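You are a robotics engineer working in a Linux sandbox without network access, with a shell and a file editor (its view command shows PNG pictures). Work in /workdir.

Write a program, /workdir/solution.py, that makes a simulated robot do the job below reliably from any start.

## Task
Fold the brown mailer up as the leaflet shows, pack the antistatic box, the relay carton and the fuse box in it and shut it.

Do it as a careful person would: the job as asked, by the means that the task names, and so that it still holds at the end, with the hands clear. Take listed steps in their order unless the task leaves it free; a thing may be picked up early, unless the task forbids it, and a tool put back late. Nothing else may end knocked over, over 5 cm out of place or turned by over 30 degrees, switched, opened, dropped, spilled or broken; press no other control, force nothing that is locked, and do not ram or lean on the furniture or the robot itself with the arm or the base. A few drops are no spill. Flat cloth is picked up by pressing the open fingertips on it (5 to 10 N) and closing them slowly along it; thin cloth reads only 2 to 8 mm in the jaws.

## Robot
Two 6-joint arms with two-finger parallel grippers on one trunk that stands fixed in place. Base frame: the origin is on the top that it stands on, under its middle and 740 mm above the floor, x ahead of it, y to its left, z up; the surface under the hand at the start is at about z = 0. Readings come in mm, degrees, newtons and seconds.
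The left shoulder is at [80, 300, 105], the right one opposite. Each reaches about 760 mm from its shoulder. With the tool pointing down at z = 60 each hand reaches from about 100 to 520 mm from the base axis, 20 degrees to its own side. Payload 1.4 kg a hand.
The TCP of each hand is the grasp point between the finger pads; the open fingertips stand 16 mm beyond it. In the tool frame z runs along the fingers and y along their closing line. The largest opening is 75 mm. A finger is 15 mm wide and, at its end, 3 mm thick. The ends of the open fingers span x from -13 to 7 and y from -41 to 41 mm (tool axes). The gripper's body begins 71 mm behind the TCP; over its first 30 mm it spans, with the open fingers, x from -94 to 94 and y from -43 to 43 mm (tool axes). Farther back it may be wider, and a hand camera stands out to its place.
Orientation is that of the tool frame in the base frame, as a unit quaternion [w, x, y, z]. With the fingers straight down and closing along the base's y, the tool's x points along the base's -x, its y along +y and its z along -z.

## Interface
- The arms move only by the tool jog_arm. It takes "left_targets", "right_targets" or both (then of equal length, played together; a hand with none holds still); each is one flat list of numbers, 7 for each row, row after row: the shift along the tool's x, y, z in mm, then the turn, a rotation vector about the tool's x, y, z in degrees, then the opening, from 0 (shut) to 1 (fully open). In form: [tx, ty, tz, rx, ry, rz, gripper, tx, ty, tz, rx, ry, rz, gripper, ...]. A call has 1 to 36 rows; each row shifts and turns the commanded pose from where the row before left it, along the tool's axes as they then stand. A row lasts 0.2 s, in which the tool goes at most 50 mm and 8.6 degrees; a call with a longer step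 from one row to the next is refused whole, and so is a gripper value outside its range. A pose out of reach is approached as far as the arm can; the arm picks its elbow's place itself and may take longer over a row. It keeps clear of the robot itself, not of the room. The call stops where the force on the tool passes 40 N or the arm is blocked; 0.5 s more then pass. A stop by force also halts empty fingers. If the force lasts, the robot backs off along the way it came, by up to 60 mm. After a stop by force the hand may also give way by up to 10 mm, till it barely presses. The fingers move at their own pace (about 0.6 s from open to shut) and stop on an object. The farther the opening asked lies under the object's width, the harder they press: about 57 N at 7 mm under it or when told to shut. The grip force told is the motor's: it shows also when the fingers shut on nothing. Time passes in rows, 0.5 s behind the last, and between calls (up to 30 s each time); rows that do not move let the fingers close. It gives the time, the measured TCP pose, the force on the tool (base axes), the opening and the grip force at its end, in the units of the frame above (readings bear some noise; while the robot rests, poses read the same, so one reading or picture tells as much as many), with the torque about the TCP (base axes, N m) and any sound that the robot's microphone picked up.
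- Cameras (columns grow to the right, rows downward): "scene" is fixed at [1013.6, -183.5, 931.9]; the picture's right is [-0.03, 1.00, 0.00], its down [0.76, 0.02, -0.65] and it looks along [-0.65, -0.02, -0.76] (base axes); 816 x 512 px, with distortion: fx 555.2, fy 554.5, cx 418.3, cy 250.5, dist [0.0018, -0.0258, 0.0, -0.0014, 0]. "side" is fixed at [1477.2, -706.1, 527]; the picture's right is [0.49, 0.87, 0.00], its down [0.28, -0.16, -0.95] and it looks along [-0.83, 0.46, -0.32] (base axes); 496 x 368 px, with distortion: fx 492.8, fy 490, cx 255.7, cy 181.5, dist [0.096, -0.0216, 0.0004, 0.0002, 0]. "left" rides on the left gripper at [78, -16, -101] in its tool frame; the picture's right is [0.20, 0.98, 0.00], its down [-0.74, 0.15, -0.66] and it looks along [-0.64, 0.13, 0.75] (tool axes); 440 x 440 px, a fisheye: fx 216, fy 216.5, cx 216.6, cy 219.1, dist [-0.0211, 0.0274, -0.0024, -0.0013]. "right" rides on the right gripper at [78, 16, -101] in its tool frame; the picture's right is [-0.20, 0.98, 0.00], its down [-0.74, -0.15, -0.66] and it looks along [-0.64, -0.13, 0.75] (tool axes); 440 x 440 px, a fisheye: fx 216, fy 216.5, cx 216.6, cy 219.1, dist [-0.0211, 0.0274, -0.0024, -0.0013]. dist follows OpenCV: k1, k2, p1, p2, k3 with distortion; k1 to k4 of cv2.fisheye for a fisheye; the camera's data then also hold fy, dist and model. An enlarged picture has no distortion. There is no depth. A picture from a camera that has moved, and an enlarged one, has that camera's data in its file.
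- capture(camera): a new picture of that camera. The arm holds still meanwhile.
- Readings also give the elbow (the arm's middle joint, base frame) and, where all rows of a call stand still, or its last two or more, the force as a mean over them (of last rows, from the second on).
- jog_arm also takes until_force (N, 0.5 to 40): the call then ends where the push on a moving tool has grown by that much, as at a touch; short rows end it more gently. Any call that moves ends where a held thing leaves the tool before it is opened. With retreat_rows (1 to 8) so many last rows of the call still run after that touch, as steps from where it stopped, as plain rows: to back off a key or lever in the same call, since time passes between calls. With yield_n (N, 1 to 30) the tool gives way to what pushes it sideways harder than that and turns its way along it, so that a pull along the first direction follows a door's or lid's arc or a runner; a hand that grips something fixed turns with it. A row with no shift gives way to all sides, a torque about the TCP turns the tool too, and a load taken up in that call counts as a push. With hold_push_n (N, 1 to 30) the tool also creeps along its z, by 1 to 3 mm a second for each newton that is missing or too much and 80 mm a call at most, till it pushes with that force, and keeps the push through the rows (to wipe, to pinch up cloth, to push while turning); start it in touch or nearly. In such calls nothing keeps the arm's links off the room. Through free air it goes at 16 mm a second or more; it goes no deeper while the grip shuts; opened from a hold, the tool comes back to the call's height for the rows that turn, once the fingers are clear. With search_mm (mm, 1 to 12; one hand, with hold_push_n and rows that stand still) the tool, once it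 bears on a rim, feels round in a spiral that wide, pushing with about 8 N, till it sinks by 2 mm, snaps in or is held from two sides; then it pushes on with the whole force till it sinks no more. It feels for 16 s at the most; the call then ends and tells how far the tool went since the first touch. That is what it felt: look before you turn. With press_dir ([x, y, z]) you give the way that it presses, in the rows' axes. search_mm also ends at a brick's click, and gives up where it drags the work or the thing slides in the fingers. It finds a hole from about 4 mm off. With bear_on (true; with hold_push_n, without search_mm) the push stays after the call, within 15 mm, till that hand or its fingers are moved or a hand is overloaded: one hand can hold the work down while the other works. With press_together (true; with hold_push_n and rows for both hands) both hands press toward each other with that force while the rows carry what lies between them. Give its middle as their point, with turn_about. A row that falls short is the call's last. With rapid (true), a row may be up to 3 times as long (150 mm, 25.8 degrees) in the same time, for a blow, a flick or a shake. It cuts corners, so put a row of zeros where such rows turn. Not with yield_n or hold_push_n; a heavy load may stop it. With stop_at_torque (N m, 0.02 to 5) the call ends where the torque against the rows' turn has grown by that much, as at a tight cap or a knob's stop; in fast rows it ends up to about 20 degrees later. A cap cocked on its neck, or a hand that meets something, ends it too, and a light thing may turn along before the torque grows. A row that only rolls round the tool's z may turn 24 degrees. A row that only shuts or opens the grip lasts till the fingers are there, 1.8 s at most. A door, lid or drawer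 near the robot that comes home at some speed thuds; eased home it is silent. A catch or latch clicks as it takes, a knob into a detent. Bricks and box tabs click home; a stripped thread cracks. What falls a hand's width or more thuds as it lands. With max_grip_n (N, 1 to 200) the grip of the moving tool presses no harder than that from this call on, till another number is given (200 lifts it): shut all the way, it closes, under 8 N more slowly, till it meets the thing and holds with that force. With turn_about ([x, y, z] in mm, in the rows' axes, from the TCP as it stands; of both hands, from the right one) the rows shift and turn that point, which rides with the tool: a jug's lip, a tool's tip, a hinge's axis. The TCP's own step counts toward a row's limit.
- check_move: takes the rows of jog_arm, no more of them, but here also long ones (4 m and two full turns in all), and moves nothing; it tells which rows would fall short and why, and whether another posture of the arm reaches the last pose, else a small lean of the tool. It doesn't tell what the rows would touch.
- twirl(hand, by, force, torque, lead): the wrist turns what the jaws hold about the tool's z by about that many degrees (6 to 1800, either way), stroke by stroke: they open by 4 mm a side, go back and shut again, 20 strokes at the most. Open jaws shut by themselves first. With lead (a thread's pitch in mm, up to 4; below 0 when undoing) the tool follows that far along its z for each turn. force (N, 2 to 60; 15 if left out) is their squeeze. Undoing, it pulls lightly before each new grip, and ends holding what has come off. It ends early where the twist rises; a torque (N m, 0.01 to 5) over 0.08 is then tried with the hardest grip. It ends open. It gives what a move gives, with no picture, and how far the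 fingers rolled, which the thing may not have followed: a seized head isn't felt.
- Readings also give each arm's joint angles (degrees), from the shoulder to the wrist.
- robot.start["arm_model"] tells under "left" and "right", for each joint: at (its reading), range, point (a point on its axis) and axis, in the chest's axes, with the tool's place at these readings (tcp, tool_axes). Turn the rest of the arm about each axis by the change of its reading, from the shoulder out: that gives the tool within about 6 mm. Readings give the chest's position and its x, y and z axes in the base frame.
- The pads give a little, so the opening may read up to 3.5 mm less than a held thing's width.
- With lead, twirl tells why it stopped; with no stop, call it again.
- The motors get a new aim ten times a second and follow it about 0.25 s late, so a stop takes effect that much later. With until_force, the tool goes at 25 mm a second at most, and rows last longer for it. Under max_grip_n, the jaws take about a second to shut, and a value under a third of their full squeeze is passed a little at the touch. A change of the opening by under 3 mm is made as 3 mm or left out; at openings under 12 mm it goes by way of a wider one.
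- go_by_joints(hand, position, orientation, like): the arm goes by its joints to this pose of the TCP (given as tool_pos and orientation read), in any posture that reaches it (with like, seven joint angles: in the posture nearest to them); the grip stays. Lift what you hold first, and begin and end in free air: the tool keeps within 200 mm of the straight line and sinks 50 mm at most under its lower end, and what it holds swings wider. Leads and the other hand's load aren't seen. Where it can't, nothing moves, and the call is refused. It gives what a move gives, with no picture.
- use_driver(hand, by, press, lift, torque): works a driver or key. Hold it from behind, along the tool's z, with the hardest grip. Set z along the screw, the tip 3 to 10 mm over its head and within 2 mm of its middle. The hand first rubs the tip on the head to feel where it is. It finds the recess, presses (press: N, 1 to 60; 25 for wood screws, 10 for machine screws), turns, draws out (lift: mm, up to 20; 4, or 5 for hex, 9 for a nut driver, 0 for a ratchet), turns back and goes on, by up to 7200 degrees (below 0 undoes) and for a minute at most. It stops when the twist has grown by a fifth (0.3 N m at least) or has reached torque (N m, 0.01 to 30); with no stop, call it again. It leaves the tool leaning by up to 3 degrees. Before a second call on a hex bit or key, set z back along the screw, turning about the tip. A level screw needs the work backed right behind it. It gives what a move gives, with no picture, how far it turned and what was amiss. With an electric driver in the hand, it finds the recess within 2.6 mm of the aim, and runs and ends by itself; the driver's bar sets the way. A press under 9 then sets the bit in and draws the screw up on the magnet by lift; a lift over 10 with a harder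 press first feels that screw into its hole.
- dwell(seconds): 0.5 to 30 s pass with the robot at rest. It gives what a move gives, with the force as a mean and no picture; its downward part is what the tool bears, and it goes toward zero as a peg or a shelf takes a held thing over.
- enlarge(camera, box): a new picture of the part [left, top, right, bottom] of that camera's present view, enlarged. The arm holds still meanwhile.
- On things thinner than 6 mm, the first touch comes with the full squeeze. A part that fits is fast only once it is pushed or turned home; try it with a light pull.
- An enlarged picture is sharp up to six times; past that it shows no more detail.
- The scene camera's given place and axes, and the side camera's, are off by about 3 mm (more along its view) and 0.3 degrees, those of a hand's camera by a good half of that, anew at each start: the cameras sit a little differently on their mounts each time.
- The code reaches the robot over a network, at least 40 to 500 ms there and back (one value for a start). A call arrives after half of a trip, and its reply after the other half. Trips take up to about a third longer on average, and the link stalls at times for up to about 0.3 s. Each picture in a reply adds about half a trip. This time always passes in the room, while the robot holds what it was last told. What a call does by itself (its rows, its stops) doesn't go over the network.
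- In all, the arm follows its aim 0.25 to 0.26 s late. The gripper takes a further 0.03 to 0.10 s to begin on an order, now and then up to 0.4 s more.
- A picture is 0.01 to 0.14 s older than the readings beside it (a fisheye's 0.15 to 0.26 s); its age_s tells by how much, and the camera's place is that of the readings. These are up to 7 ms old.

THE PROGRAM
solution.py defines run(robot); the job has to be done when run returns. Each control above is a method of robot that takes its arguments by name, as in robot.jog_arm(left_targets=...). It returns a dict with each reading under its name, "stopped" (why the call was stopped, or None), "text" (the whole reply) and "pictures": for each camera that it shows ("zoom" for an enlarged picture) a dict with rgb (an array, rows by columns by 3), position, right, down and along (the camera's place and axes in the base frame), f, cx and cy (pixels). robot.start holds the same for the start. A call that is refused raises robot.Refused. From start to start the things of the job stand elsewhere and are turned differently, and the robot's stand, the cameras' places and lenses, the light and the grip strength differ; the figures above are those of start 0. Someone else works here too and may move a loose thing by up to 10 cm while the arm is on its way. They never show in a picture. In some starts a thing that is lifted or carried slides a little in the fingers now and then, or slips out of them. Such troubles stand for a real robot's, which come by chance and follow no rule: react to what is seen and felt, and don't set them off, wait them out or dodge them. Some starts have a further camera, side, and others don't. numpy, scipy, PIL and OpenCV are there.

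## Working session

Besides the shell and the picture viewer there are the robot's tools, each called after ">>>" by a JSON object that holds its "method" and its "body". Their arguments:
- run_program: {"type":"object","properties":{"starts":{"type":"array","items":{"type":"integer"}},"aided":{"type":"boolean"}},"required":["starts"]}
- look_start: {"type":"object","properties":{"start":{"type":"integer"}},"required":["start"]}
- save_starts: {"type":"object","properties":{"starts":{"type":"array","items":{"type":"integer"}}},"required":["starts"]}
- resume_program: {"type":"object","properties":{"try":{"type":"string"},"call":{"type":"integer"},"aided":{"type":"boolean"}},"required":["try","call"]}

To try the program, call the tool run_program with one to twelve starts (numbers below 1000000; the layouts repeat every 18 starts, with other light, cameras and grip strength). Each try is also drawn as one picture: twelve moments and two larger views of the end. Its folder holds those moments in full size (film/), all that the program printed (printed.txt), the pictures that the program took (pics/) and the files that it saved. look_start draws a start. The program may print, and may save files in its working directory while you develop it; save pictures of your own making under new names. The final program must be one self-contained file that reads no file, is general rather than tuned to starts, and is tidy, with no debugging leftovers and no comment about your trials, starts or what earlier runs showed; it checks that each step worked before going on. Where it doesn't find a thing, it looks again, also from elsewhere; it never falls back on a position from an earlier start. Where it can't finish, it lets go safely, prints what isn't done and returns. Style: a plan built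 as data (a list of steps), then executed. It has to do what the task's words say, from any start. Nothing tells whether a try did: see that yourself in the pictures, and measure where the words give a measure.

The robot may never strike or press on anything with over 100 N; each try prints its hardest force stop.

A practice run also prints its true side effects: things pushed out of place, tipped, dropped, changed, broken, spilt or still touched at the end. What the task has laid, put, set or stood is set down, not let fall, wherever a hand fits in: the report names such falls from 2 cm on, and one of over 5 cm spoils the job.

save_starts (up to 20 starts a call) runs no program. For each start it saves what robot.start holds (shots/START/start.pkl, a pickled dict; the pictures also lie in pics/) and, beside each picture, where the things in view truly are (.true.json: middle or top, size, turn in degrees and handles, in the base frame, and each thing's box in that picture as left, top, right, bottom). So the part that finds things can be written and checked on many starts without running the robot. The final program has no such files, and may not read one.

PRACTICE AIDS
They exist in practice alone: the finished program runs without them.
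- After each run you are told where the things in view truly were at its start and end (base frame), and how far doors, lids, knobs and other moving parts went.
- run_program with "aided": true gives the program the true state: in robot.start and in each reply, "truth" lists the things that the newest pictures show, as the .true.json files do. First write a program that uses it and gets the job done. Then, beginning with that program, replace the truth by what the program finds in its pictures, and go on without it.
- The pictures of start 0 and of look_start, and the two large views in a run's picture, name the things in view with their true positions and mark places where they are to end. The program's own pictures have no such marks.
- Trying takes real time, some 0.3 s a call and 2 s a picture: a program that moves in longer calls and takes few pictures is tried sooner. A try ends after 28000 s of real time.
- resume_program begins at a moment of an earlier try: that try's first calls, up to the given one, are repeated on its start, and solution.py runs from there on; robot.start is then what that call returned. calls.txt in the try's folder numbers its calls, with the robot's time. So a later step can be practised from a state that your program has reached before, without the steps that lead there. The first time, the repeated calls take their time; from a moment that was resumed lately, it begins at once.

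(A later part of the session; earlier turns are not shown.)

```bash
cd /workdir; ls; ls dev runs
```

```text
dev
out
pics
runs
shots
solution.py
start0
dev:
__pycache__
cal1.py
cal2.py
cam.py
flat.py
geo0.py
kin.py
model.py
montage.py
o.sh
ops.py
rig.py
states.pkl
z.sh

runs:
002_start0
003_start0
004_start0
005_start0
006_start0
007_start0
008_start0
009_start0
010_start0
011_start0
012_start0
013_start0
014_start0
014_start1
014_start2
015_start0
016_start0
017_start0
018_start0
```

```bash
cd /workdir; cat dev/kin.py dev/rig.py dev/ops.py
```

```text
import numpy as np
from scipy.spatial.transform import Rotation as Ro
def rot(v): return Ro.from_rotvec(np.radians(v)).as_matrix()
def rotvec(R): return np.degrees(Ro.from_matrix(R).as_rotvec())
def pose(p=(0,0,0),R=None):
    T=np.eye(4); T[:3,3]=p
    if R is not None: T[:3,:3]=R
    return T
def inv(T): return pose(-T[:3,:3].T@T[:3,3],T[:3,:3].T)
def read_pose(r,h):
    w,x,y,z=r[h+'_orientation']; return pose(r[h+'_tool_pos'],Ro.from_quat([x,y,z,w]).as_matrix())
def axrot(a,t):
    K=np.array([[0,-a[2],a[1]],[a[2],0,-a[0]],[-a[1],a[0],0]]); return np.eye(3)+np.sin(t)*K+(1-np.cos(t))*K@K
J=[0,1,3,4,5,6]
class Chain:
    def __init__(s,m,chest=(0,0,105)):
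        s.at=np.array(m['at'])[J]; s.rng=np.array(m['range'])[J]
        s.pt=np.array(m['point'])[J]+chest; s.ax=np.array(m['axis'])[J]; s.ax/=np.linalg.norm(s.ax,axis=1)[:,None]
        u,_,v=np.linalg.svd(np.array(m['tool_axes']).T)
        s.T0=pose(np.array(m['tcp'])+chest,u@v)
    def fk(s,q,full=False):
        R=np.eye(3); t=np.zeros(3); P=[];A=[]
        for i in range(6):
            P.append(R@s.pt[i]+t); A.append(R@s.ax[i])
            Q=axrot(s.ax[i],np.radians(q[i]-s.at[i])); t=t+R@(s.pt[i]-Q@s.pt[i]); R=R@Q
        T=pose(t,R)@s.T0
        return (T,np.array(P),np.array(A)) if full else T
    def ik(s,T,q=None,n=40):
        q=np.array(s.at if q is None else q,float)
        for _ in range(n):
            F,P,A=s.fk(q,True); e=np.r_[T[:3,3]-F[:3,3],200*np.radians(rotvec(T[:3,:3]@F[:3,:3].T))]
            if np.abs(e).max()<0.02: break
            Jm=np.vstack([np.cross(A,F[:3,3]-P).T,200*A.T])
            d=np.degrees(np.linalg.solve(Jm.T@Jm+25*np.eye(6),Jm.T@e)); d*=min(1,25/np.abs(d).max()); q=q+d
        return q,np.abs(e).max()
    def margin(s,q): return np.minimum(q-s.rng[:,0],s.rng[:,1]-q)
import numpy as np, json, pickle
from kin import *
from scipy.spatial.transform import Rotation as Ro
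H=('left','right')
DOWN=np.diag([-1.,1,-1])
BASE={'left':np.array([60,300.]),'right':np.array([60,-300.])}
def tool(p,az=0,pitch=0,roll=0):
    "fingers lean by pitch toward azimuth az; roll about the tool's z"
    return pose(p,rot([0,0,az])@rot([0,-pitch,0])@DOWN@rot([0,0,roll]))
def radial(h,p): 
    d=np.asarray(p)[:2]-BASE[h]; return np.degrees(np.arctan2(d[1],d[0]))
def blend(A,B,s): return pose(A[:3,3]+s*(B[:3,3]-A[:3,3]),A[:3,:3]@rot(s*rotvec(A[:3,:3].T@B[:3,:3])))
class Rig:
    def __init__(s,robot):
        s.robot=robot; s.r=robot.start
        t0=s.r.get('t')
        if 't' not in s.r: s.r=robot.dwell(seconds=0.5)
        m=pickle.load(open('/workdir/shots/0/start.pkl','rb'))['arm_model']
        s.chain={h:Chain(m[h]) for h in H}
        s.aim={h:s.pose(h) for h in H}; s.grip={h:(1 if s.r[h+'_opening']>70 else 0 if s.r[h+'_opening']<5 else s.r[h+'_opening']/75) for h in H}
        s.log=[]; s.M=np.eye(4)
        if s.r['t']>1:
            S=pickle.load(open('/workdir/dev/states.pkl','rb')); here=np.array(s.r['left_tool_pos'])
            k=min(list(S)[::-1],key=lambda k:abs(k[0]-s.r['t'])*10+np.linalg.norm(here-k[1])); s.aim,s.grip,s.M=S[k]; print('restored',k,'now',s.r['t'],here)
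        s.states={}
    def mark(s):
        s.states[(s.r['t'],tuple(s.r['left_tool_pos']))]=(dict(s.aim),dict(s.grip),s.M); pickle.dump(s.states,open('state.pkl','wb'))
    def pose(s,h): return read_pose(s.r,h)
    def q(s,h): return np.array(s.r[h+'_joint angles'])[J]
    def force(s,h): return np.array(s.r.get(h+'_mean force',s.r[h+'_wrist_force']))
    def sync(s,*hs):
        for h in hs or H: s.aim[h]=s.pose(h)
    def go(s,left=None,right=None,v=150,w=40,still=0,**kw):
        ways={h:(x if isinstance(x,list) else [x]) for h,x in(('left',left),('right',right)) if x is not None}
        n=max(len(x) for x in ways.values()); rows={h:[] for h in ways}; cur={h:s.aim[h] for h in ways}
        for i in range(n):
            tg={}
            for h,x in ways.items():
                e=x[min(i,len(x)-1)]
                if isinstance(e,tuple): tg[h]=cur[h] if e[0] is None else e[0]; s.grip[h]=e[1]
                else: tg[h]=e
            k=max(1,*[int(np.ceil(max(np.linalg.norm(tg[h][:3,3]-cur[h][:3,3])/(v*.2),np.linalg.norm(rotvec(cur[h][:3,:3].T@tg[h][:3,:3]))/(w*.2))-1e-6)) for h in ways])
            for h in ways:
                prev=cur[h]
                for j in range(1,k+1):
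                    T=blend(cur[h],tg[h],j/k); D=inv(prev)@T; prev=T
                    rows[h].append([*D[:3,3],*rotvec(D[:3,:3]),s.grip[h]])
                cur[h]=tg[h]
        for h in ways: rows[h]+=[[0,0,0,0,0,0,s.grip[h]]]*still
        N=len(next(iter(rows.values())))
        for a in range(0,N,36):
            s.r=s.robot.jog_arm(**{h+'_targets':[float(x) for r in rows[h][a:a+36] for x in r] for h in ways},**kw)
            extra=[l for l in s.r['text'].split('\n') if not l.startswith(('t:','left_','right_','chest','truth','stops so far')) and 'joints allow' not in l]
            if extra: print('  NOTE',' / '.join(extra)[:300])
            if s.r['stopped']:
                print('  STOP',s.r['stopped']); s.sync(*ways); s.mark(); return s.r['stopped']
        for h in ways: s.aim[h]=cur[h]
        s.mark()
    def free(s,left=None,right=None,tol=1.5,**kw):
        st=s.go(left,right,**kw); hs=[h for h,x in(('left',left),('right',right)) if x is not None]
        if st: return st
        tg={h:s.aim[h] for h in hs}
        for _ in range(2):
            bad={h:tg[h] for h in hs if np.linalg.norm(s.pose(h)[:3,3]-tg[h][:3,3])>tol}
            if not bad: break
            s.sync(*bad); s.go(**bad)
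    def show(s,tag,*hs):
        for h in hs or H:
            T=s.pose(h); print(f"{tag} t={s.r['t']} {h} p={np.round(T[:3,3],1)} err={np.round(T[:3,3]-s.aim[h][:3,3],1)} rerr={np.round(rotvec(T[:3,:3]@s.aim[h][:3,:3].T),1)} F={np.round(s.force(h),1)} open={s.r[h+'_opening']}", s.r.get('sound',''))
    def snap(s,cam,tag=''):
        r=s.robot.capture(camera=cam); p=r['pictures'][cam]; s.keep(r,p,cam,tag); return r
    def zoom(s,cam,P,rad,tag=''):
        from cam import project
        c=s.cams[cam]; u=project(c,P); d=np.linalg.norm(np.asarray(P)-c['position']); k=rad/d*c['f']; hh,ww=c['rgb'].shape[:2]
        box=[max(0,u[0]-k*ww/hh),max(0,u[1]-k),min(ww,u[0]+k*ww/hh),min(hh,u[1]+k)]
        r=s.robot.enlarge(camera=cam,box=[int(b) for b in box]); s.keep(r,r['pictures']['zoom'],cam,tag); return r
    def keep(s,r,p,cam,tag):
        s.log.append(dict(cam=cam,tag=tag,pic=p,read={k:v for k,v in s.r.items() if k not in('pictures',)},truth=r.get('truth')))
    def save(s): pickle.dump(s.log,open('log.pkl','wb'))
def angles(r):
    t=r.get('truth') or []
    if isinstance(t,dict): t=t['things']
    short=lambda n:''.join(w[0] for w in n.split()[2:]).upper()
    return ' '.join(f"{short(x['name'])}={x['now']:.0f}" for x in t if 'now' in x and abs(x['now'])>0.5)+' '+' '.join(f"box={x['centre']} {x['yaw']} tilt {x['tilt']}" for x in t if x['name']=='brown mailer')
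np.set_printoptions(suppress=True,precision=1,linewidth=200)
TIP=np.array([1.5,0,16.]); KP=np.array([80,80,80,10,10,10.])
class True_(Rig):
    "works in the true frame, given joint offsets"
    def __init__(s,robot,off):
        s.off={h:np.array(off[h]) for h in H}; super().__init__(robot); s.cams=pickle.load(open('/workdir/shots/%d/start.pkl'%off['start'],'rb'))['pictures']
    def toread(s,h,T):
        q,e=s.chain[h].ik(T,s.q(h)+s.off[h]); m=s.chain[h].margin(q-s.off[h])
        if e>1 or m.min()<0: print('  !!unreachable',h,T[:3,3],round(e,1),q)
        return s.chain[h].fk(q-s.off[h])
    def true(s,h): q=s.q(h); return s.chain[h].fk(q+s.off[h])@inv(s.chain[h].fk(q))@s.pose(h)
    def conv(s,h,x):
        if x is None: return None
        return [((None if e[0] is None else s.toread(h,e[0])),e[1]) if isinstance(e,tuple) else s.toread(h,e) for e in (x if isinstance(x,list) else [x])]
    def tgo(s,left=None,right=None,**kw): return s.go(s.conv('left',left),s.conv('right',right),**kw)
    def tfree(s,left=None,right=None,**kw): return s.free(s.conv('left',left),s.conv('right',right),**kw)
    def push(s,h,T,F,tip=TIP):
        "true-frame command that makes the tip at T press with force F (world)"
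        c=s.chain[h]; q,_=c.ik(T,s.q(h)); W,P,A=c.fk(q,True); x=W[:3,3]+W[:3,:3]@tip
        return c.fk(q+np.degrees(np.cross(A,x-P)@np.array(F,float)/1000/KP))
    def at(s,p,R,tip=TIP):
        "tool pose with the tip at p, axes R, both in the mailer's frame"
        return s.M@pose(np.asarray(p,float)-R@tip,R)
    def tell(s,tag,*hs,look=False,rad=200):
        o=f"{tag} t={s.r['t']}"
        for h in hs:
            T=inv(s.M)@s.true(h); o+=f" | {h[0]} tip={T[:3,3]+T[:3,:3]@TIP} lag={s.M[:3,:3].T@(s.aim[h][:3,3]-s.pose(h)[:3,3])} F={s.M[:3,:3].T@s.force(h)} o={s.r[h+'_opening']}"
        if look: r=s.zoom('scene' if look is True else look,s.M[:3,3]+[0,0,40],rad,tag); o+=' | '+angles(r)
        else: o+=' | '+angles(s.r)
        for k in s.r:
            if 'sound' in k or 'hear' in k: o+=f' {k}:{s.r[k]}'
        print(o)
    def fromtruth(s,r):
        t=r['truth']; t=t['things'] if isinstance(t,dict) else t
        for x in t:
            if x['name']=='brown mailer': s.M=pose([*x['centre'][:2],0],rot([0,0,x['yaw']]))
def axes(z,x):
    z=np.array(z,float); z/=np.linalg.norm(z); x=np.array(x,float); x=x-(x@z)*z; x/=np.linalg.norm(x); return np.c_[x,np.cross(z,x),z]
OFF0={'start':0,'left':[-0.09,0.47,0.25,-0.51,-1.14,-3.9],'right':[1.12,-0.18,0.73,-1.59,2.7,2.93]}
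from rig import *
from model import lean,frame,tf,place,sin,cos
Z=np.array([0,0,1.])
def W(g,v): return g.M[:3,:3]@np.array(v,float)
def tipof(g,h,tip=TIP): return tf(inv(g.M)@g.true(h),tip)
def slide(g,M1,pts,N=9):
    R={h:g.M[:3,:3]@lean(0 if h=='left' else 180,15,0 if h=='left' else 180) for h in H}; M0=g.M
    T=lambda h,M,z=3,d=0:pose(tf(M,[*pts[h],z])+d-R[h]@TIP,R[h])
    g.sync(); g.tfree(**{h:[(T(h,M0,90),0),T(h,M0,15)] for h in H})
    g.tgo(**{h:[T(h,M0),g.push(h,T(h,M0),[0,0,-N])] for h in H},v=40,still=1)
    off={h:(tf(g.true(h),TIP)-tf(M0,[*pts[h],3]))*[1,1,0] for h in H}; print('off',off)
    u={h:tf(M1,[*pts[h],0])-tf(M0,[*pts[h],0]) for h in H}; u={h:u[h]/np.linalg.norm(u[h]) for h in H}
    g.tgo(**{h:[g.push(h,T(h,blend(M0,M1,s),3,off[h]),0.3*N*u[h]-N*Z) for s in(0.05,.25,.5,.75,1)] for h in H},v=60,still=1)
    d={h:0 for h in H}
    for i in range(4):
        e={h:(tf(M1,[*pts[h],3])+off[h]-tf(g.true(h),TIP))*[1,1,0] for h in H}; print('err',e,angles(g.r))
        if max(np.linalg.norm(e[h]) for h in H)<3: break
        d={h:d[h]+e[h] for h in H}; g.tgo(**{h:g.push(h,T(h,M1,3,off[h]+d[h]),0.3*N*u[h]-N*Z) for h in H},v=40,still=1)
    cur={h:g.true(h) for h in H}
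    g.tgo(**{h:[g.push(h,cur[h],-N*Z),cur[h],pose([0,0,60])@cur[h]] for h in H},v=80); g.fromtruth(g.r); print('slid',angles(g.r))
def pry(g,h,e,n,xdir,side=0,G=8,N=14,top=40,B=-68):
    e=np.array([*e,0.]); n=np.array([*n,0.]); t=np.cross(Z,n); t*=np.sign(t@np.array([*xdir,0]))
    R=axes(-Z*cos(side)-t*sin(side),t); sg=np.sign(R[:,1]@n); ax=np.cross(n,Z); x=7 if side>10 else 1.5
    def P(th,dB,zB,op): tb=np.array([x,-sg*(op/2+1.5),16]); return g.at(e+n*dB+Z*zB,rot(ax*th)@R,tb),tb
    def tell(tag):
        T=inv(g.M)@g.true(h); op=g.r[h+'_opening']; a=tf(T,[x,sg*op/2,16])-e; b=tf(T,[x,-sg*(op/2+1.5),16])-e; F=g.M[:3,:3].T@g.force(h)
        print(f"  {tag}: A d={a@n:.1f} z={a[2]:.1f} B d={b@n:.1f} z={b[2]:.1f} op={op} grip={g.r[h+'_finger_force']} Fn={F@n:.1f} Fz={F[2]:.1f} {angles(g.r)}")
    g.sync(h); g.tfree(**{h:[(P(-2,B,70,75)[0],1),P(-2,B,12,75)[0]]})
    T,tb=P(-3,B,3,75); g.tgo(**{h:[T,g.push(h,T,-N*Z,np.array([x,0,16]))]},v=40,still=2); tell('down')
    T,tb=P(-3,B,3,66); g.tgo(**{h:[(g.push(h,T,-N*Z,np.array([x,0,16])),0)]},v=40,still=8,max_grip_n=G); tell('shut')
    for th in range(10,top+1,10):
        T,tb=P(th,B,3,66); g.tgo(**{h:g.push(h,T,-N*Z,tb)},v=60,w=30); tell(f'tilt {th}')
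    g.go(**{h:(None,1)},still=3); tell('open'); g.tgo(**{h:[P(top,B,10,66)[0],P(top,B-7,50,66)[0],P(0,B-7,90,66)[0]]}); tell('off'); g.fromtruth(g.r)
def hold(g,h,p,R,N=20):
    g.sync(h); g.tfree(**{h:[(g.at([*p,70],R),0),g.at([*p,13],R)]}); T=g.at([*p,3],R); g.tgo(**{h:[T,g.push(h,T,-N*Z)]},v=40,still=1); g.tell('hold',h)
def letgo(g,h,up=70):
    T=g.true(h); g.tgo(**{h:[T,pose(Z*up)@T]},v=80)
def allang(g,rad=260):
    A={}
    for c in('side','scene'):
        r=g.zoom(c,g.M[:3,3]+[-20,0,60],rad); t=r['truth']; t=t['things'] if isinstance(t,dict) else t
        for x in t:
            if 'now' in x: A[''.join(w[0] for w in x['name'].split()[2:]).upper()]=round(x['now'])
    print('  ALL',' '.join(f'{k}={v}' for k,v in sorted(A.items())),angles(r).split('box')[-1]); return A
```

```bash
cd /workdir; cat dev/model.py; cat runs/015_start0/solution.py; cat solution.py
```

```text
import numpy as np, cv2, pickle
from kin import *
from flat import arc
np.set_printoptions(suppress=True,precision=1,linewidth=200)
AM=pickle.load(open('/workdir/shots/0/start.pkl','rb'))['arm_model']; CH={h:Chain(AM[h]) for h in('left','right')}
def mir(p): p=np.array(p,float); return np.vstack([p,p[::-1]*[-1,1]])
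def miry(p): p=np.array(p,float); return np.vstack([p,p[::-1]*[1,-1]])
PAN={'base':(None,None,None,mir([(108.3,-66.6),(108.3,66.6)])),
 'front':('base',(0,-66.6),(0,-1),mir([*arc((0,-134),11,90,0,3),(105,-134),(105,-66.6)])),
 'back':('base',(0,66.6),(0,1),mir([(105,66.6),(105,134.6)])),
 'lid':('back',(0,134.6),(0,1),mir([(97,134.6),(97,263.5)])),
 'tuck':('lid',(0,263.5),(0,1),mir([(92.8,263.5),*arc((70.8,303.5),22,0,90,4)]))}
for s,k in((1,'+'),(-1,'-')):
    m=np.array([s,1])
    PAN['outer'+k]=('base',(108.3*s,0),(s,0),miry([(108.3,68),(176.3,68)])*m)
    PAN['top'+k]=('outer'+k,(176.3*s,0),(s,0),miry([(176.3,63.6),(183,63.6)])*m)
    PAN['inner'+k]=('top'+k,(183*s,0),(s,0),miry([(183,63.6),(248,60)])*m)
    PAN['fear'+k]=('front',(105*s,0),(s,0),np.array([(105,-69.5),(105,-132.5),(142,-130),(166,-117),(166,-70)])*m)
    PAN['bear'+k]=('back',(105*s,0),(s,0),np.array([(105,69.5),(105,132.5),(142,130),(166,117),(166,70)])*m)
    PAN['wing'+k]=('lid',(97*s,0),(s,0),np.array([(97,135),(112,140),(124,148),(140,165),(155.4,190),(155.4,236),(97,257)])*m)
def frame(n,A):
    par,h,d,_=PAN[n]
    if par is None: return np.eye(4)
    p=np.array([*h,1.5]); R=rot(np.cross([*d,0],[0,0,1])*A.get(n,0)); return frame(par,A)@pose(p-R@p,R)
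def tf(T,P): return np.asarray(P,float)@T[:3,:3].T+T[:3,3]
def _pts(poly,step=7):
    lo,hi=poly.min(0),poly.max(0); X,Y=np.meshgrid(np.arange(lo[0],hi[0],step),np.arange(lo[1],hi[1],step)); P=np.c_[X.ravel(),Y.ravel()]
    P=[p for p in P if cv2.pointPolygonTest(poly.astype(np.float32),tuple(map(float,p)),False)>=0]
    for a,b in zip(poly,np.roll(poly,-1,0)): P+=list(np.linspace(a,b,int(np.linalg.norm(b-a)/3)+2))
    P=np.array(P); return np.c_[P,np.full(len(P),1.5)]
PTS={n:_pts(PAN[n][3]) for n in PAN}
from scipy.spatial import ConvexHull
class Hull:
    def __init__(s,V):
        s.V=np.array(V,float); h=ConvexHull(s.V); s.E=np.unique(np.round(h.equations,5),axis=0); s.F=h.simplices
        ed={tuple(sorted((f[i],f[(i+1)%3]))) for f in s.F for i in range(3)}
        s.P=np.vstack([np.linspace(s.V[a],s.V[b],int(np.linalg.norm(s.V[a]-s.V[b])/14)+2) for a,b in ed])
    def d(s,P): return (P@s.E[:,:3].T+s.E[:,3]).max(1)
def boxv(lo,hi): return [(x,y,z) for x in(lo[0],hi[0]) for y in(lo[1],hi[1]) for z in(lo[2],hi[2])]
def cyl(a,b,r):
    a,b=np.array(a,float),np.array(b,float); z=(b-a)/np.linalg.norm(b-a); x=np.cross(z,[.3,.5,.8]); x/=np.linalg.norm(x); y=np.cross(z,x)
    return [c+r*(np.cos(t)*x+np.sin(t)*y) for c in(a,b) for t in np.arange(8)*np.pi/4]
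FT=Hull([(x,y,z) for xs,z,t in(((-4,7),16,3),((-27,7),-10,7)) for x in xs for y in(0,t)])
FU=Hull([(x,y,z) for xs,z,t in(((-27,7),-10,7),((-45,7),-30,14),((-68,7),-47,21),((-93,7),-56,24),((-93,7),-66,28)) for x in xs for y in(0,t)])
RAIL=Hull(boxv((-95,-43,-90),(7,43,-66))); MOT=Hull(cyl((-44,0,-90),(-44,0,-145),31))
CAM={h:Hull(boxv((72,s*18-15,-124),(100,s*18+15,-94))+boxv((-20,-12,-140),(-15,12,-125))) for h,s in(('left',-1),('right',1))}
def _link(h):
    c=CH[h]; p=c.pt; a=c.ax
    return [(Hull(cyl(p[4]-a[4]*75,p[4]+a[4]*50,33)),4),(Hull(cyl(p[3]-a[3]*42,p[3]+a[3]*42,33)),3),(Hull(cyl(p[2]+[60,0,50],p[3],30)),3),(Hull(cyl(p[2]-a[2]*45,p[2]+a[2]*45,38)),2),(Hull(cyl(p[1],p[2],32)),2),(Hull(cyl(p[0]*[1,1,0],p[0]*[1,1,0]+[0,0,140],52)),0)]
LINK={h:_link(h) for h in CH}
def parts(h,q,op):
    c=CH[h]; T=c.fk(q); fl=np.diag([1.,-1,1,1]); o=pose((0,op/2,0))
    L=[('tipP',FT,T@o),('tipM',FT,T@fl@o),('finger',FU,T@o),('finger',FU,T@fl@o),('rail',RAIL,T),('motor',MOT,T),('cam',CAM[h],T)]
    for i,(H,k) in enumerate(LINK[h]):
        qq=c.at.copy(); qq[:k]=q[:k]; L.append((('wrist','pitch','fore','elbow','upper','foot')[i],H,c.fk(qq)@inv(c.T0)))
    return L
MAST=[('mast',Hull(cyl((0,0,0),(0,0,60),50)),np.eye(4)),('pole',Hull(cyl((0,0,0),(0,0,700),20)),np.eye(4))]
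def sd(L,P,skip=()):
    best=(1e9,'')
    for n,H,T in L:
        if n in skip: continue
        d=H.d(tf(np.linalg.inv(T),P)).min()
        if d<best[0]: best=(d,n)
    return best
def cloud(L,skip=()): return np.vstack([tf(T,H.P) for n,H,T in L if n not in skip])
def gap(L1,L2):
    a=sd(L1,cloud(L2)); b=sd(L2,cloud(L1)); return round(min(a[0],b[0])),a[1]+'/'+b[1]
def card(L,M,A,skip=('tipP','tipM'),names=None):
    r=[(*sd(L,tf(M@frame(n,A),PTS[n]),skip+('foot',)),n) for n in names or PAN]; d,a,b=min(r); return round(d-1.5),a+'/'+b
def floor(L): d,n=min((tf(T,H.V)[:,2].min(),n) for n,H,T in L if n not in('tipP','tipM','foot','finger')); return round(d),n
def solve(h,T,q=None):
    c=CH[h]; best=None
    d=T[:2,3]-c.pt[0][:2]; az=-np.degrees(np.arctan2(d[1],d[0]))
    for q0 in([] if q is None else [q])+[np.r_[az,c.at[1:4],90,0],np.r_[az,c.at[1:3],30,90,0]]:
        s,e=c.ik(T,q0); s=(s-c.at+180)%360-180+c.at; m=c.margin(s).min()-e
        if best is None or m>best[1]: best=(s,m)
        if m>0: break
    return best
def draw(Ls,M,A,views=((90,20),(0,20),(0,89)),c=None,s=1.0,size=(420,380),text=''):
    c=M[:3,3]+[-40,0,70] if c is None else np.array(c); ims=[]
    for az,el in views:
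        R=rot([0,0,az])@rot([0,-el,0]); u,v,w=R[:,1],-R[:,2],R[:,0]; F=[]
        for n in PAN:
            P=tf(M@frame(n,A),np.c_[PAN[n][3],np.full(len(PAN[n][3]),1.5)]); F.append((P,(110,160,210),True))
        for k,L in enumerate(Ls):
            for n,H,T in L:
                V=tf(T,H.V)
                for f in H.F: F.append((V[f],((150,110,90),(90,140,90),(150,150,150))[min(k,2)],False))
        W,Hh=size; im=np.full((Hh,W,3),255,np.uint8); zb=np.full((Hh,W),-1e9); X,Y=np.meshgrid(np.arange(W),np.arange(Hh))
        for P,col,edge in F:
            Q=np.c_[(P-c)@u*s+W/2,(P-c)@v*s+Hh/2,(P-c)@w*s]; N=np.cross(Q-Q[0],np.roll(Q,-1,0)-Q[0]).sum(0)
            if abs(N[2])<1e-3: continue
            x0,y0=np.clip(Q[:,:2].min(0).astype(int),0,(W,Hh)); x1,y1=np.clip(Q[:,:2].max(0).astype(int)+2,0,(W,Hh))
            if x1<=x0 or y1<=y0: continue
            m=np.zeros((y1-y0,x1-x0),np.uint8); pp=np.round(Q[:,:2]-[x0,y0]).astype(np.int32); cv2.fillPoly(m,[pp],1)
            if edge: cv2.polylines(m,[pp],True,2)
            sl=np.s_[y0:y1,x0:x1]; z=np.clip(Q[0,2]-(N[0]*(X[sl]-Q[0,0])+N[1]*(Y[sl]-Q[0,1]))/N[2],Q[:,2].min(),Q[:,2].max()); ok=(m>0)&(z>zb[sl]); zb[sl][ok]=z[ok]
            sh=0.55+0.45*abs(N@[.3,-.5,.8])/np.linalg.norm(N); im[sl][ok]=np.array(col)*sh; im[sl][ok&(m==2)]=(20,40,60)
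        ims.append(im)
    o=np.hstack(ims); cv2.putText(o,text,(4,14),0,0.5,(0,0,200),1); return o
def axes(z,x):
    z=np.array(z,float); z/=np.linalg.norm(z); x=np.array(x,float); x=x-(x@z)*z; x/=np.linalg.norm(x); return np.c_[x,np.cross(z,x),z]
def place(x,y,yaw): return pose((x,y,0),rot([0,0,yaw]))
sin=lambda a:np.sin(np.radians(a)); cos=lambda a:np.cos(np.radians(a))
TIP=np.array([1.5,0,16.])
def lean(az,tilt,xaz):
    "tool axes: wrist lies toward azimuth az (mailer frame, from +X), tilt from upright; camera toward azimuth xaz before tilting"
    return rot(np.array([-sin(az),cos(az),0])*tilt)@axes((0,0,-1),(cos(xaz),sin(xaz),0))
def at(p,R,tip=TIP): return pose(np.asarray(p,float)-R@tip,R)
def score(h,M,T,As,op=0,other=None,q=None,skip=('tipP','tipM')):
    q,m=solve(h,M@T,q)
    if m<0: return (m,999,999,999),q,None
    L=parts(h,q,op); c=min(card(L,M,A,skip) for A in As); o=gap(L,(other or [])+MAST)
    return (round(m),c,floor(L),o),q,L
def worst(s): return min(x if np.isscalar(x) else x[0] for x in s)
def pry_pose(e,n,xdir,side,th,B=-68,op=60):
    e=np.array([*e,0.]); n=np.array([*n,0.]); Z=np.array([0,0,1.]); t=np.cross(Z,n); t*=np.sign(t@np.array([*xdir,0]))
    R=axes(-Z*cos(side)-t*sin(side),t); sg=np.sign(R[:,1]@n)
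    return at(e+n*B+Z*3,rot(np.cross(n,Z)*th)@R,np.array([1.5,-sg*(op/2+1.5),16]))
def show(r,k=5):
    for x in sorted(r,key=lambda x:-x[0])[:k]: print('  ',*x)
def sc(h,M,T,As,op=0,other=None,names=None,skip=('tipP','tipM'),q=None):
    q,m=solve(h,M@T,q)
    if m<0: return (round(m),999,999,999),None
    L=parts(h,q,op); return (round(m),min(card(L,M,A,skip,names) for A in As),floor(L),gap(L,(other or [])+MAST)),L
def ear_tip(s,f,e,wall=85,rho=44,z=34):
    n=('f' if f<0 else 'b')+'ear'+('+' if s>0 else '-'); return tf(frame(n,{'front':wall,'back':wall,n:e}),[s*(105+rho),f*(66.6+z),-3]),n
import sys; sys.path.insert(0,'/workdir/dev')
from ops import *
def run(robot):
    out=open('out.txt','w'); sys.stdout=out
    g=True_(robot,OFF0); g.M=pose([293.7,-70.2,0],rot([0,0,99.9]))
    g.go(left=tool([250,430,150],35),right=tool([250,-430,150],-35)); g.zoom('scene',[250,-70,0],330)
    slide(g,place(385,-65,101),{'left':(145,0),'right':(-145,0)})
    g.go(left=tool([300,330,150],10))
    pry(g,'right',(155.4,207),(1,0),(0,-1),top=60)
    hold(g,'right',(-170,-10),lean(180,35,90))
    def G(w,d,gap=0,th=0,lid=0): return g.M@frame('wing+',{'back':th,'wing+':w,'lid':lid})@pose((d,200,1.5+gap),axes((-1,0,0),(0,-1,0)))
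    # scoop
    E=g.M@frame('wing+',{'wing+':27})@[155.4,200,1.5,1]; R=G(52,0)[:3,:3]; n=R[:,1]*np.sign(R[2,1])
    S=lambda d:pose(E[:3]+R[:,2]*(d-16)+n*10,R)
    g.sync('left'); g.tfree(left=[(pose(Z*60)@S(-20),0.5),S(-12)]); g.tfree(left=S(17),v=50); g.tell('in','left'); g.zoom('scene',E[:3],120)
    g.tgo(left=[G(40,154,10),G(55,154,15),G(55,140,8)],v=40); g.tell('lift','left')
    g.tgo(left=(G(55,140),0),still=5,max_grip_n=200); g.tell('pinch','left'); g.zoom('scene',E[:3],150)
    for th,w in((15,55),(30,45),(45,35),(60,25),(75,15),(90,5),(105,0),(120,-5),(135,-10),(150,-15),(160,-20),(170,-25)):
        g.tgo(left=G(w,140,0,th),v=80,w=30); g.tell(f'roll {th} {w}','left','right')
        if th in(45,90,135,170): g.zoom('scene',g.M[:3,3]+[-30,0,60],250)
    g.save(); out.close()
import sys; sys.path.insert(0,'/workdir/dev')
from ops import *
def run(robot):
    out=open('out.txt','w'); sys.stdout=out
    g=True_(robot,OFF0); g.M=place(386,-69,99)
    def G(w,th,lid=0,d=140): return g.M@frame('wing+',{'back':th,'wing+':w,'lid':lid})@pose((d,200,1.5),axes((-1,0,0),(0,-1,0)))
    for i in range(3):
        g.go(left=g.aim['left'],still=4); g.tell(f'wait {i}','left')
    g.go(left=pose([0,0,110])@g.aim['left'],v=80); g.tell('up','left'); g.sync('left')
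    for th,lid,w in((120,10,-5),(100,0,0),(90,-20,15),(90,-40,25),(90,-60,40),(85,-30,20)):
        g.tgo(left=G(w,th,lid),v=80,w=30); g.tell(f'roll {th} {lid} {w}','left'); allang(g)
    g.tgo(left=(None,0.5),still=3); g.tgo(left=g.true('left')@pose((0,0,-60))); allang(g)
    letgo(g,'right'); allang(g)
    g.save(); out.close()
```

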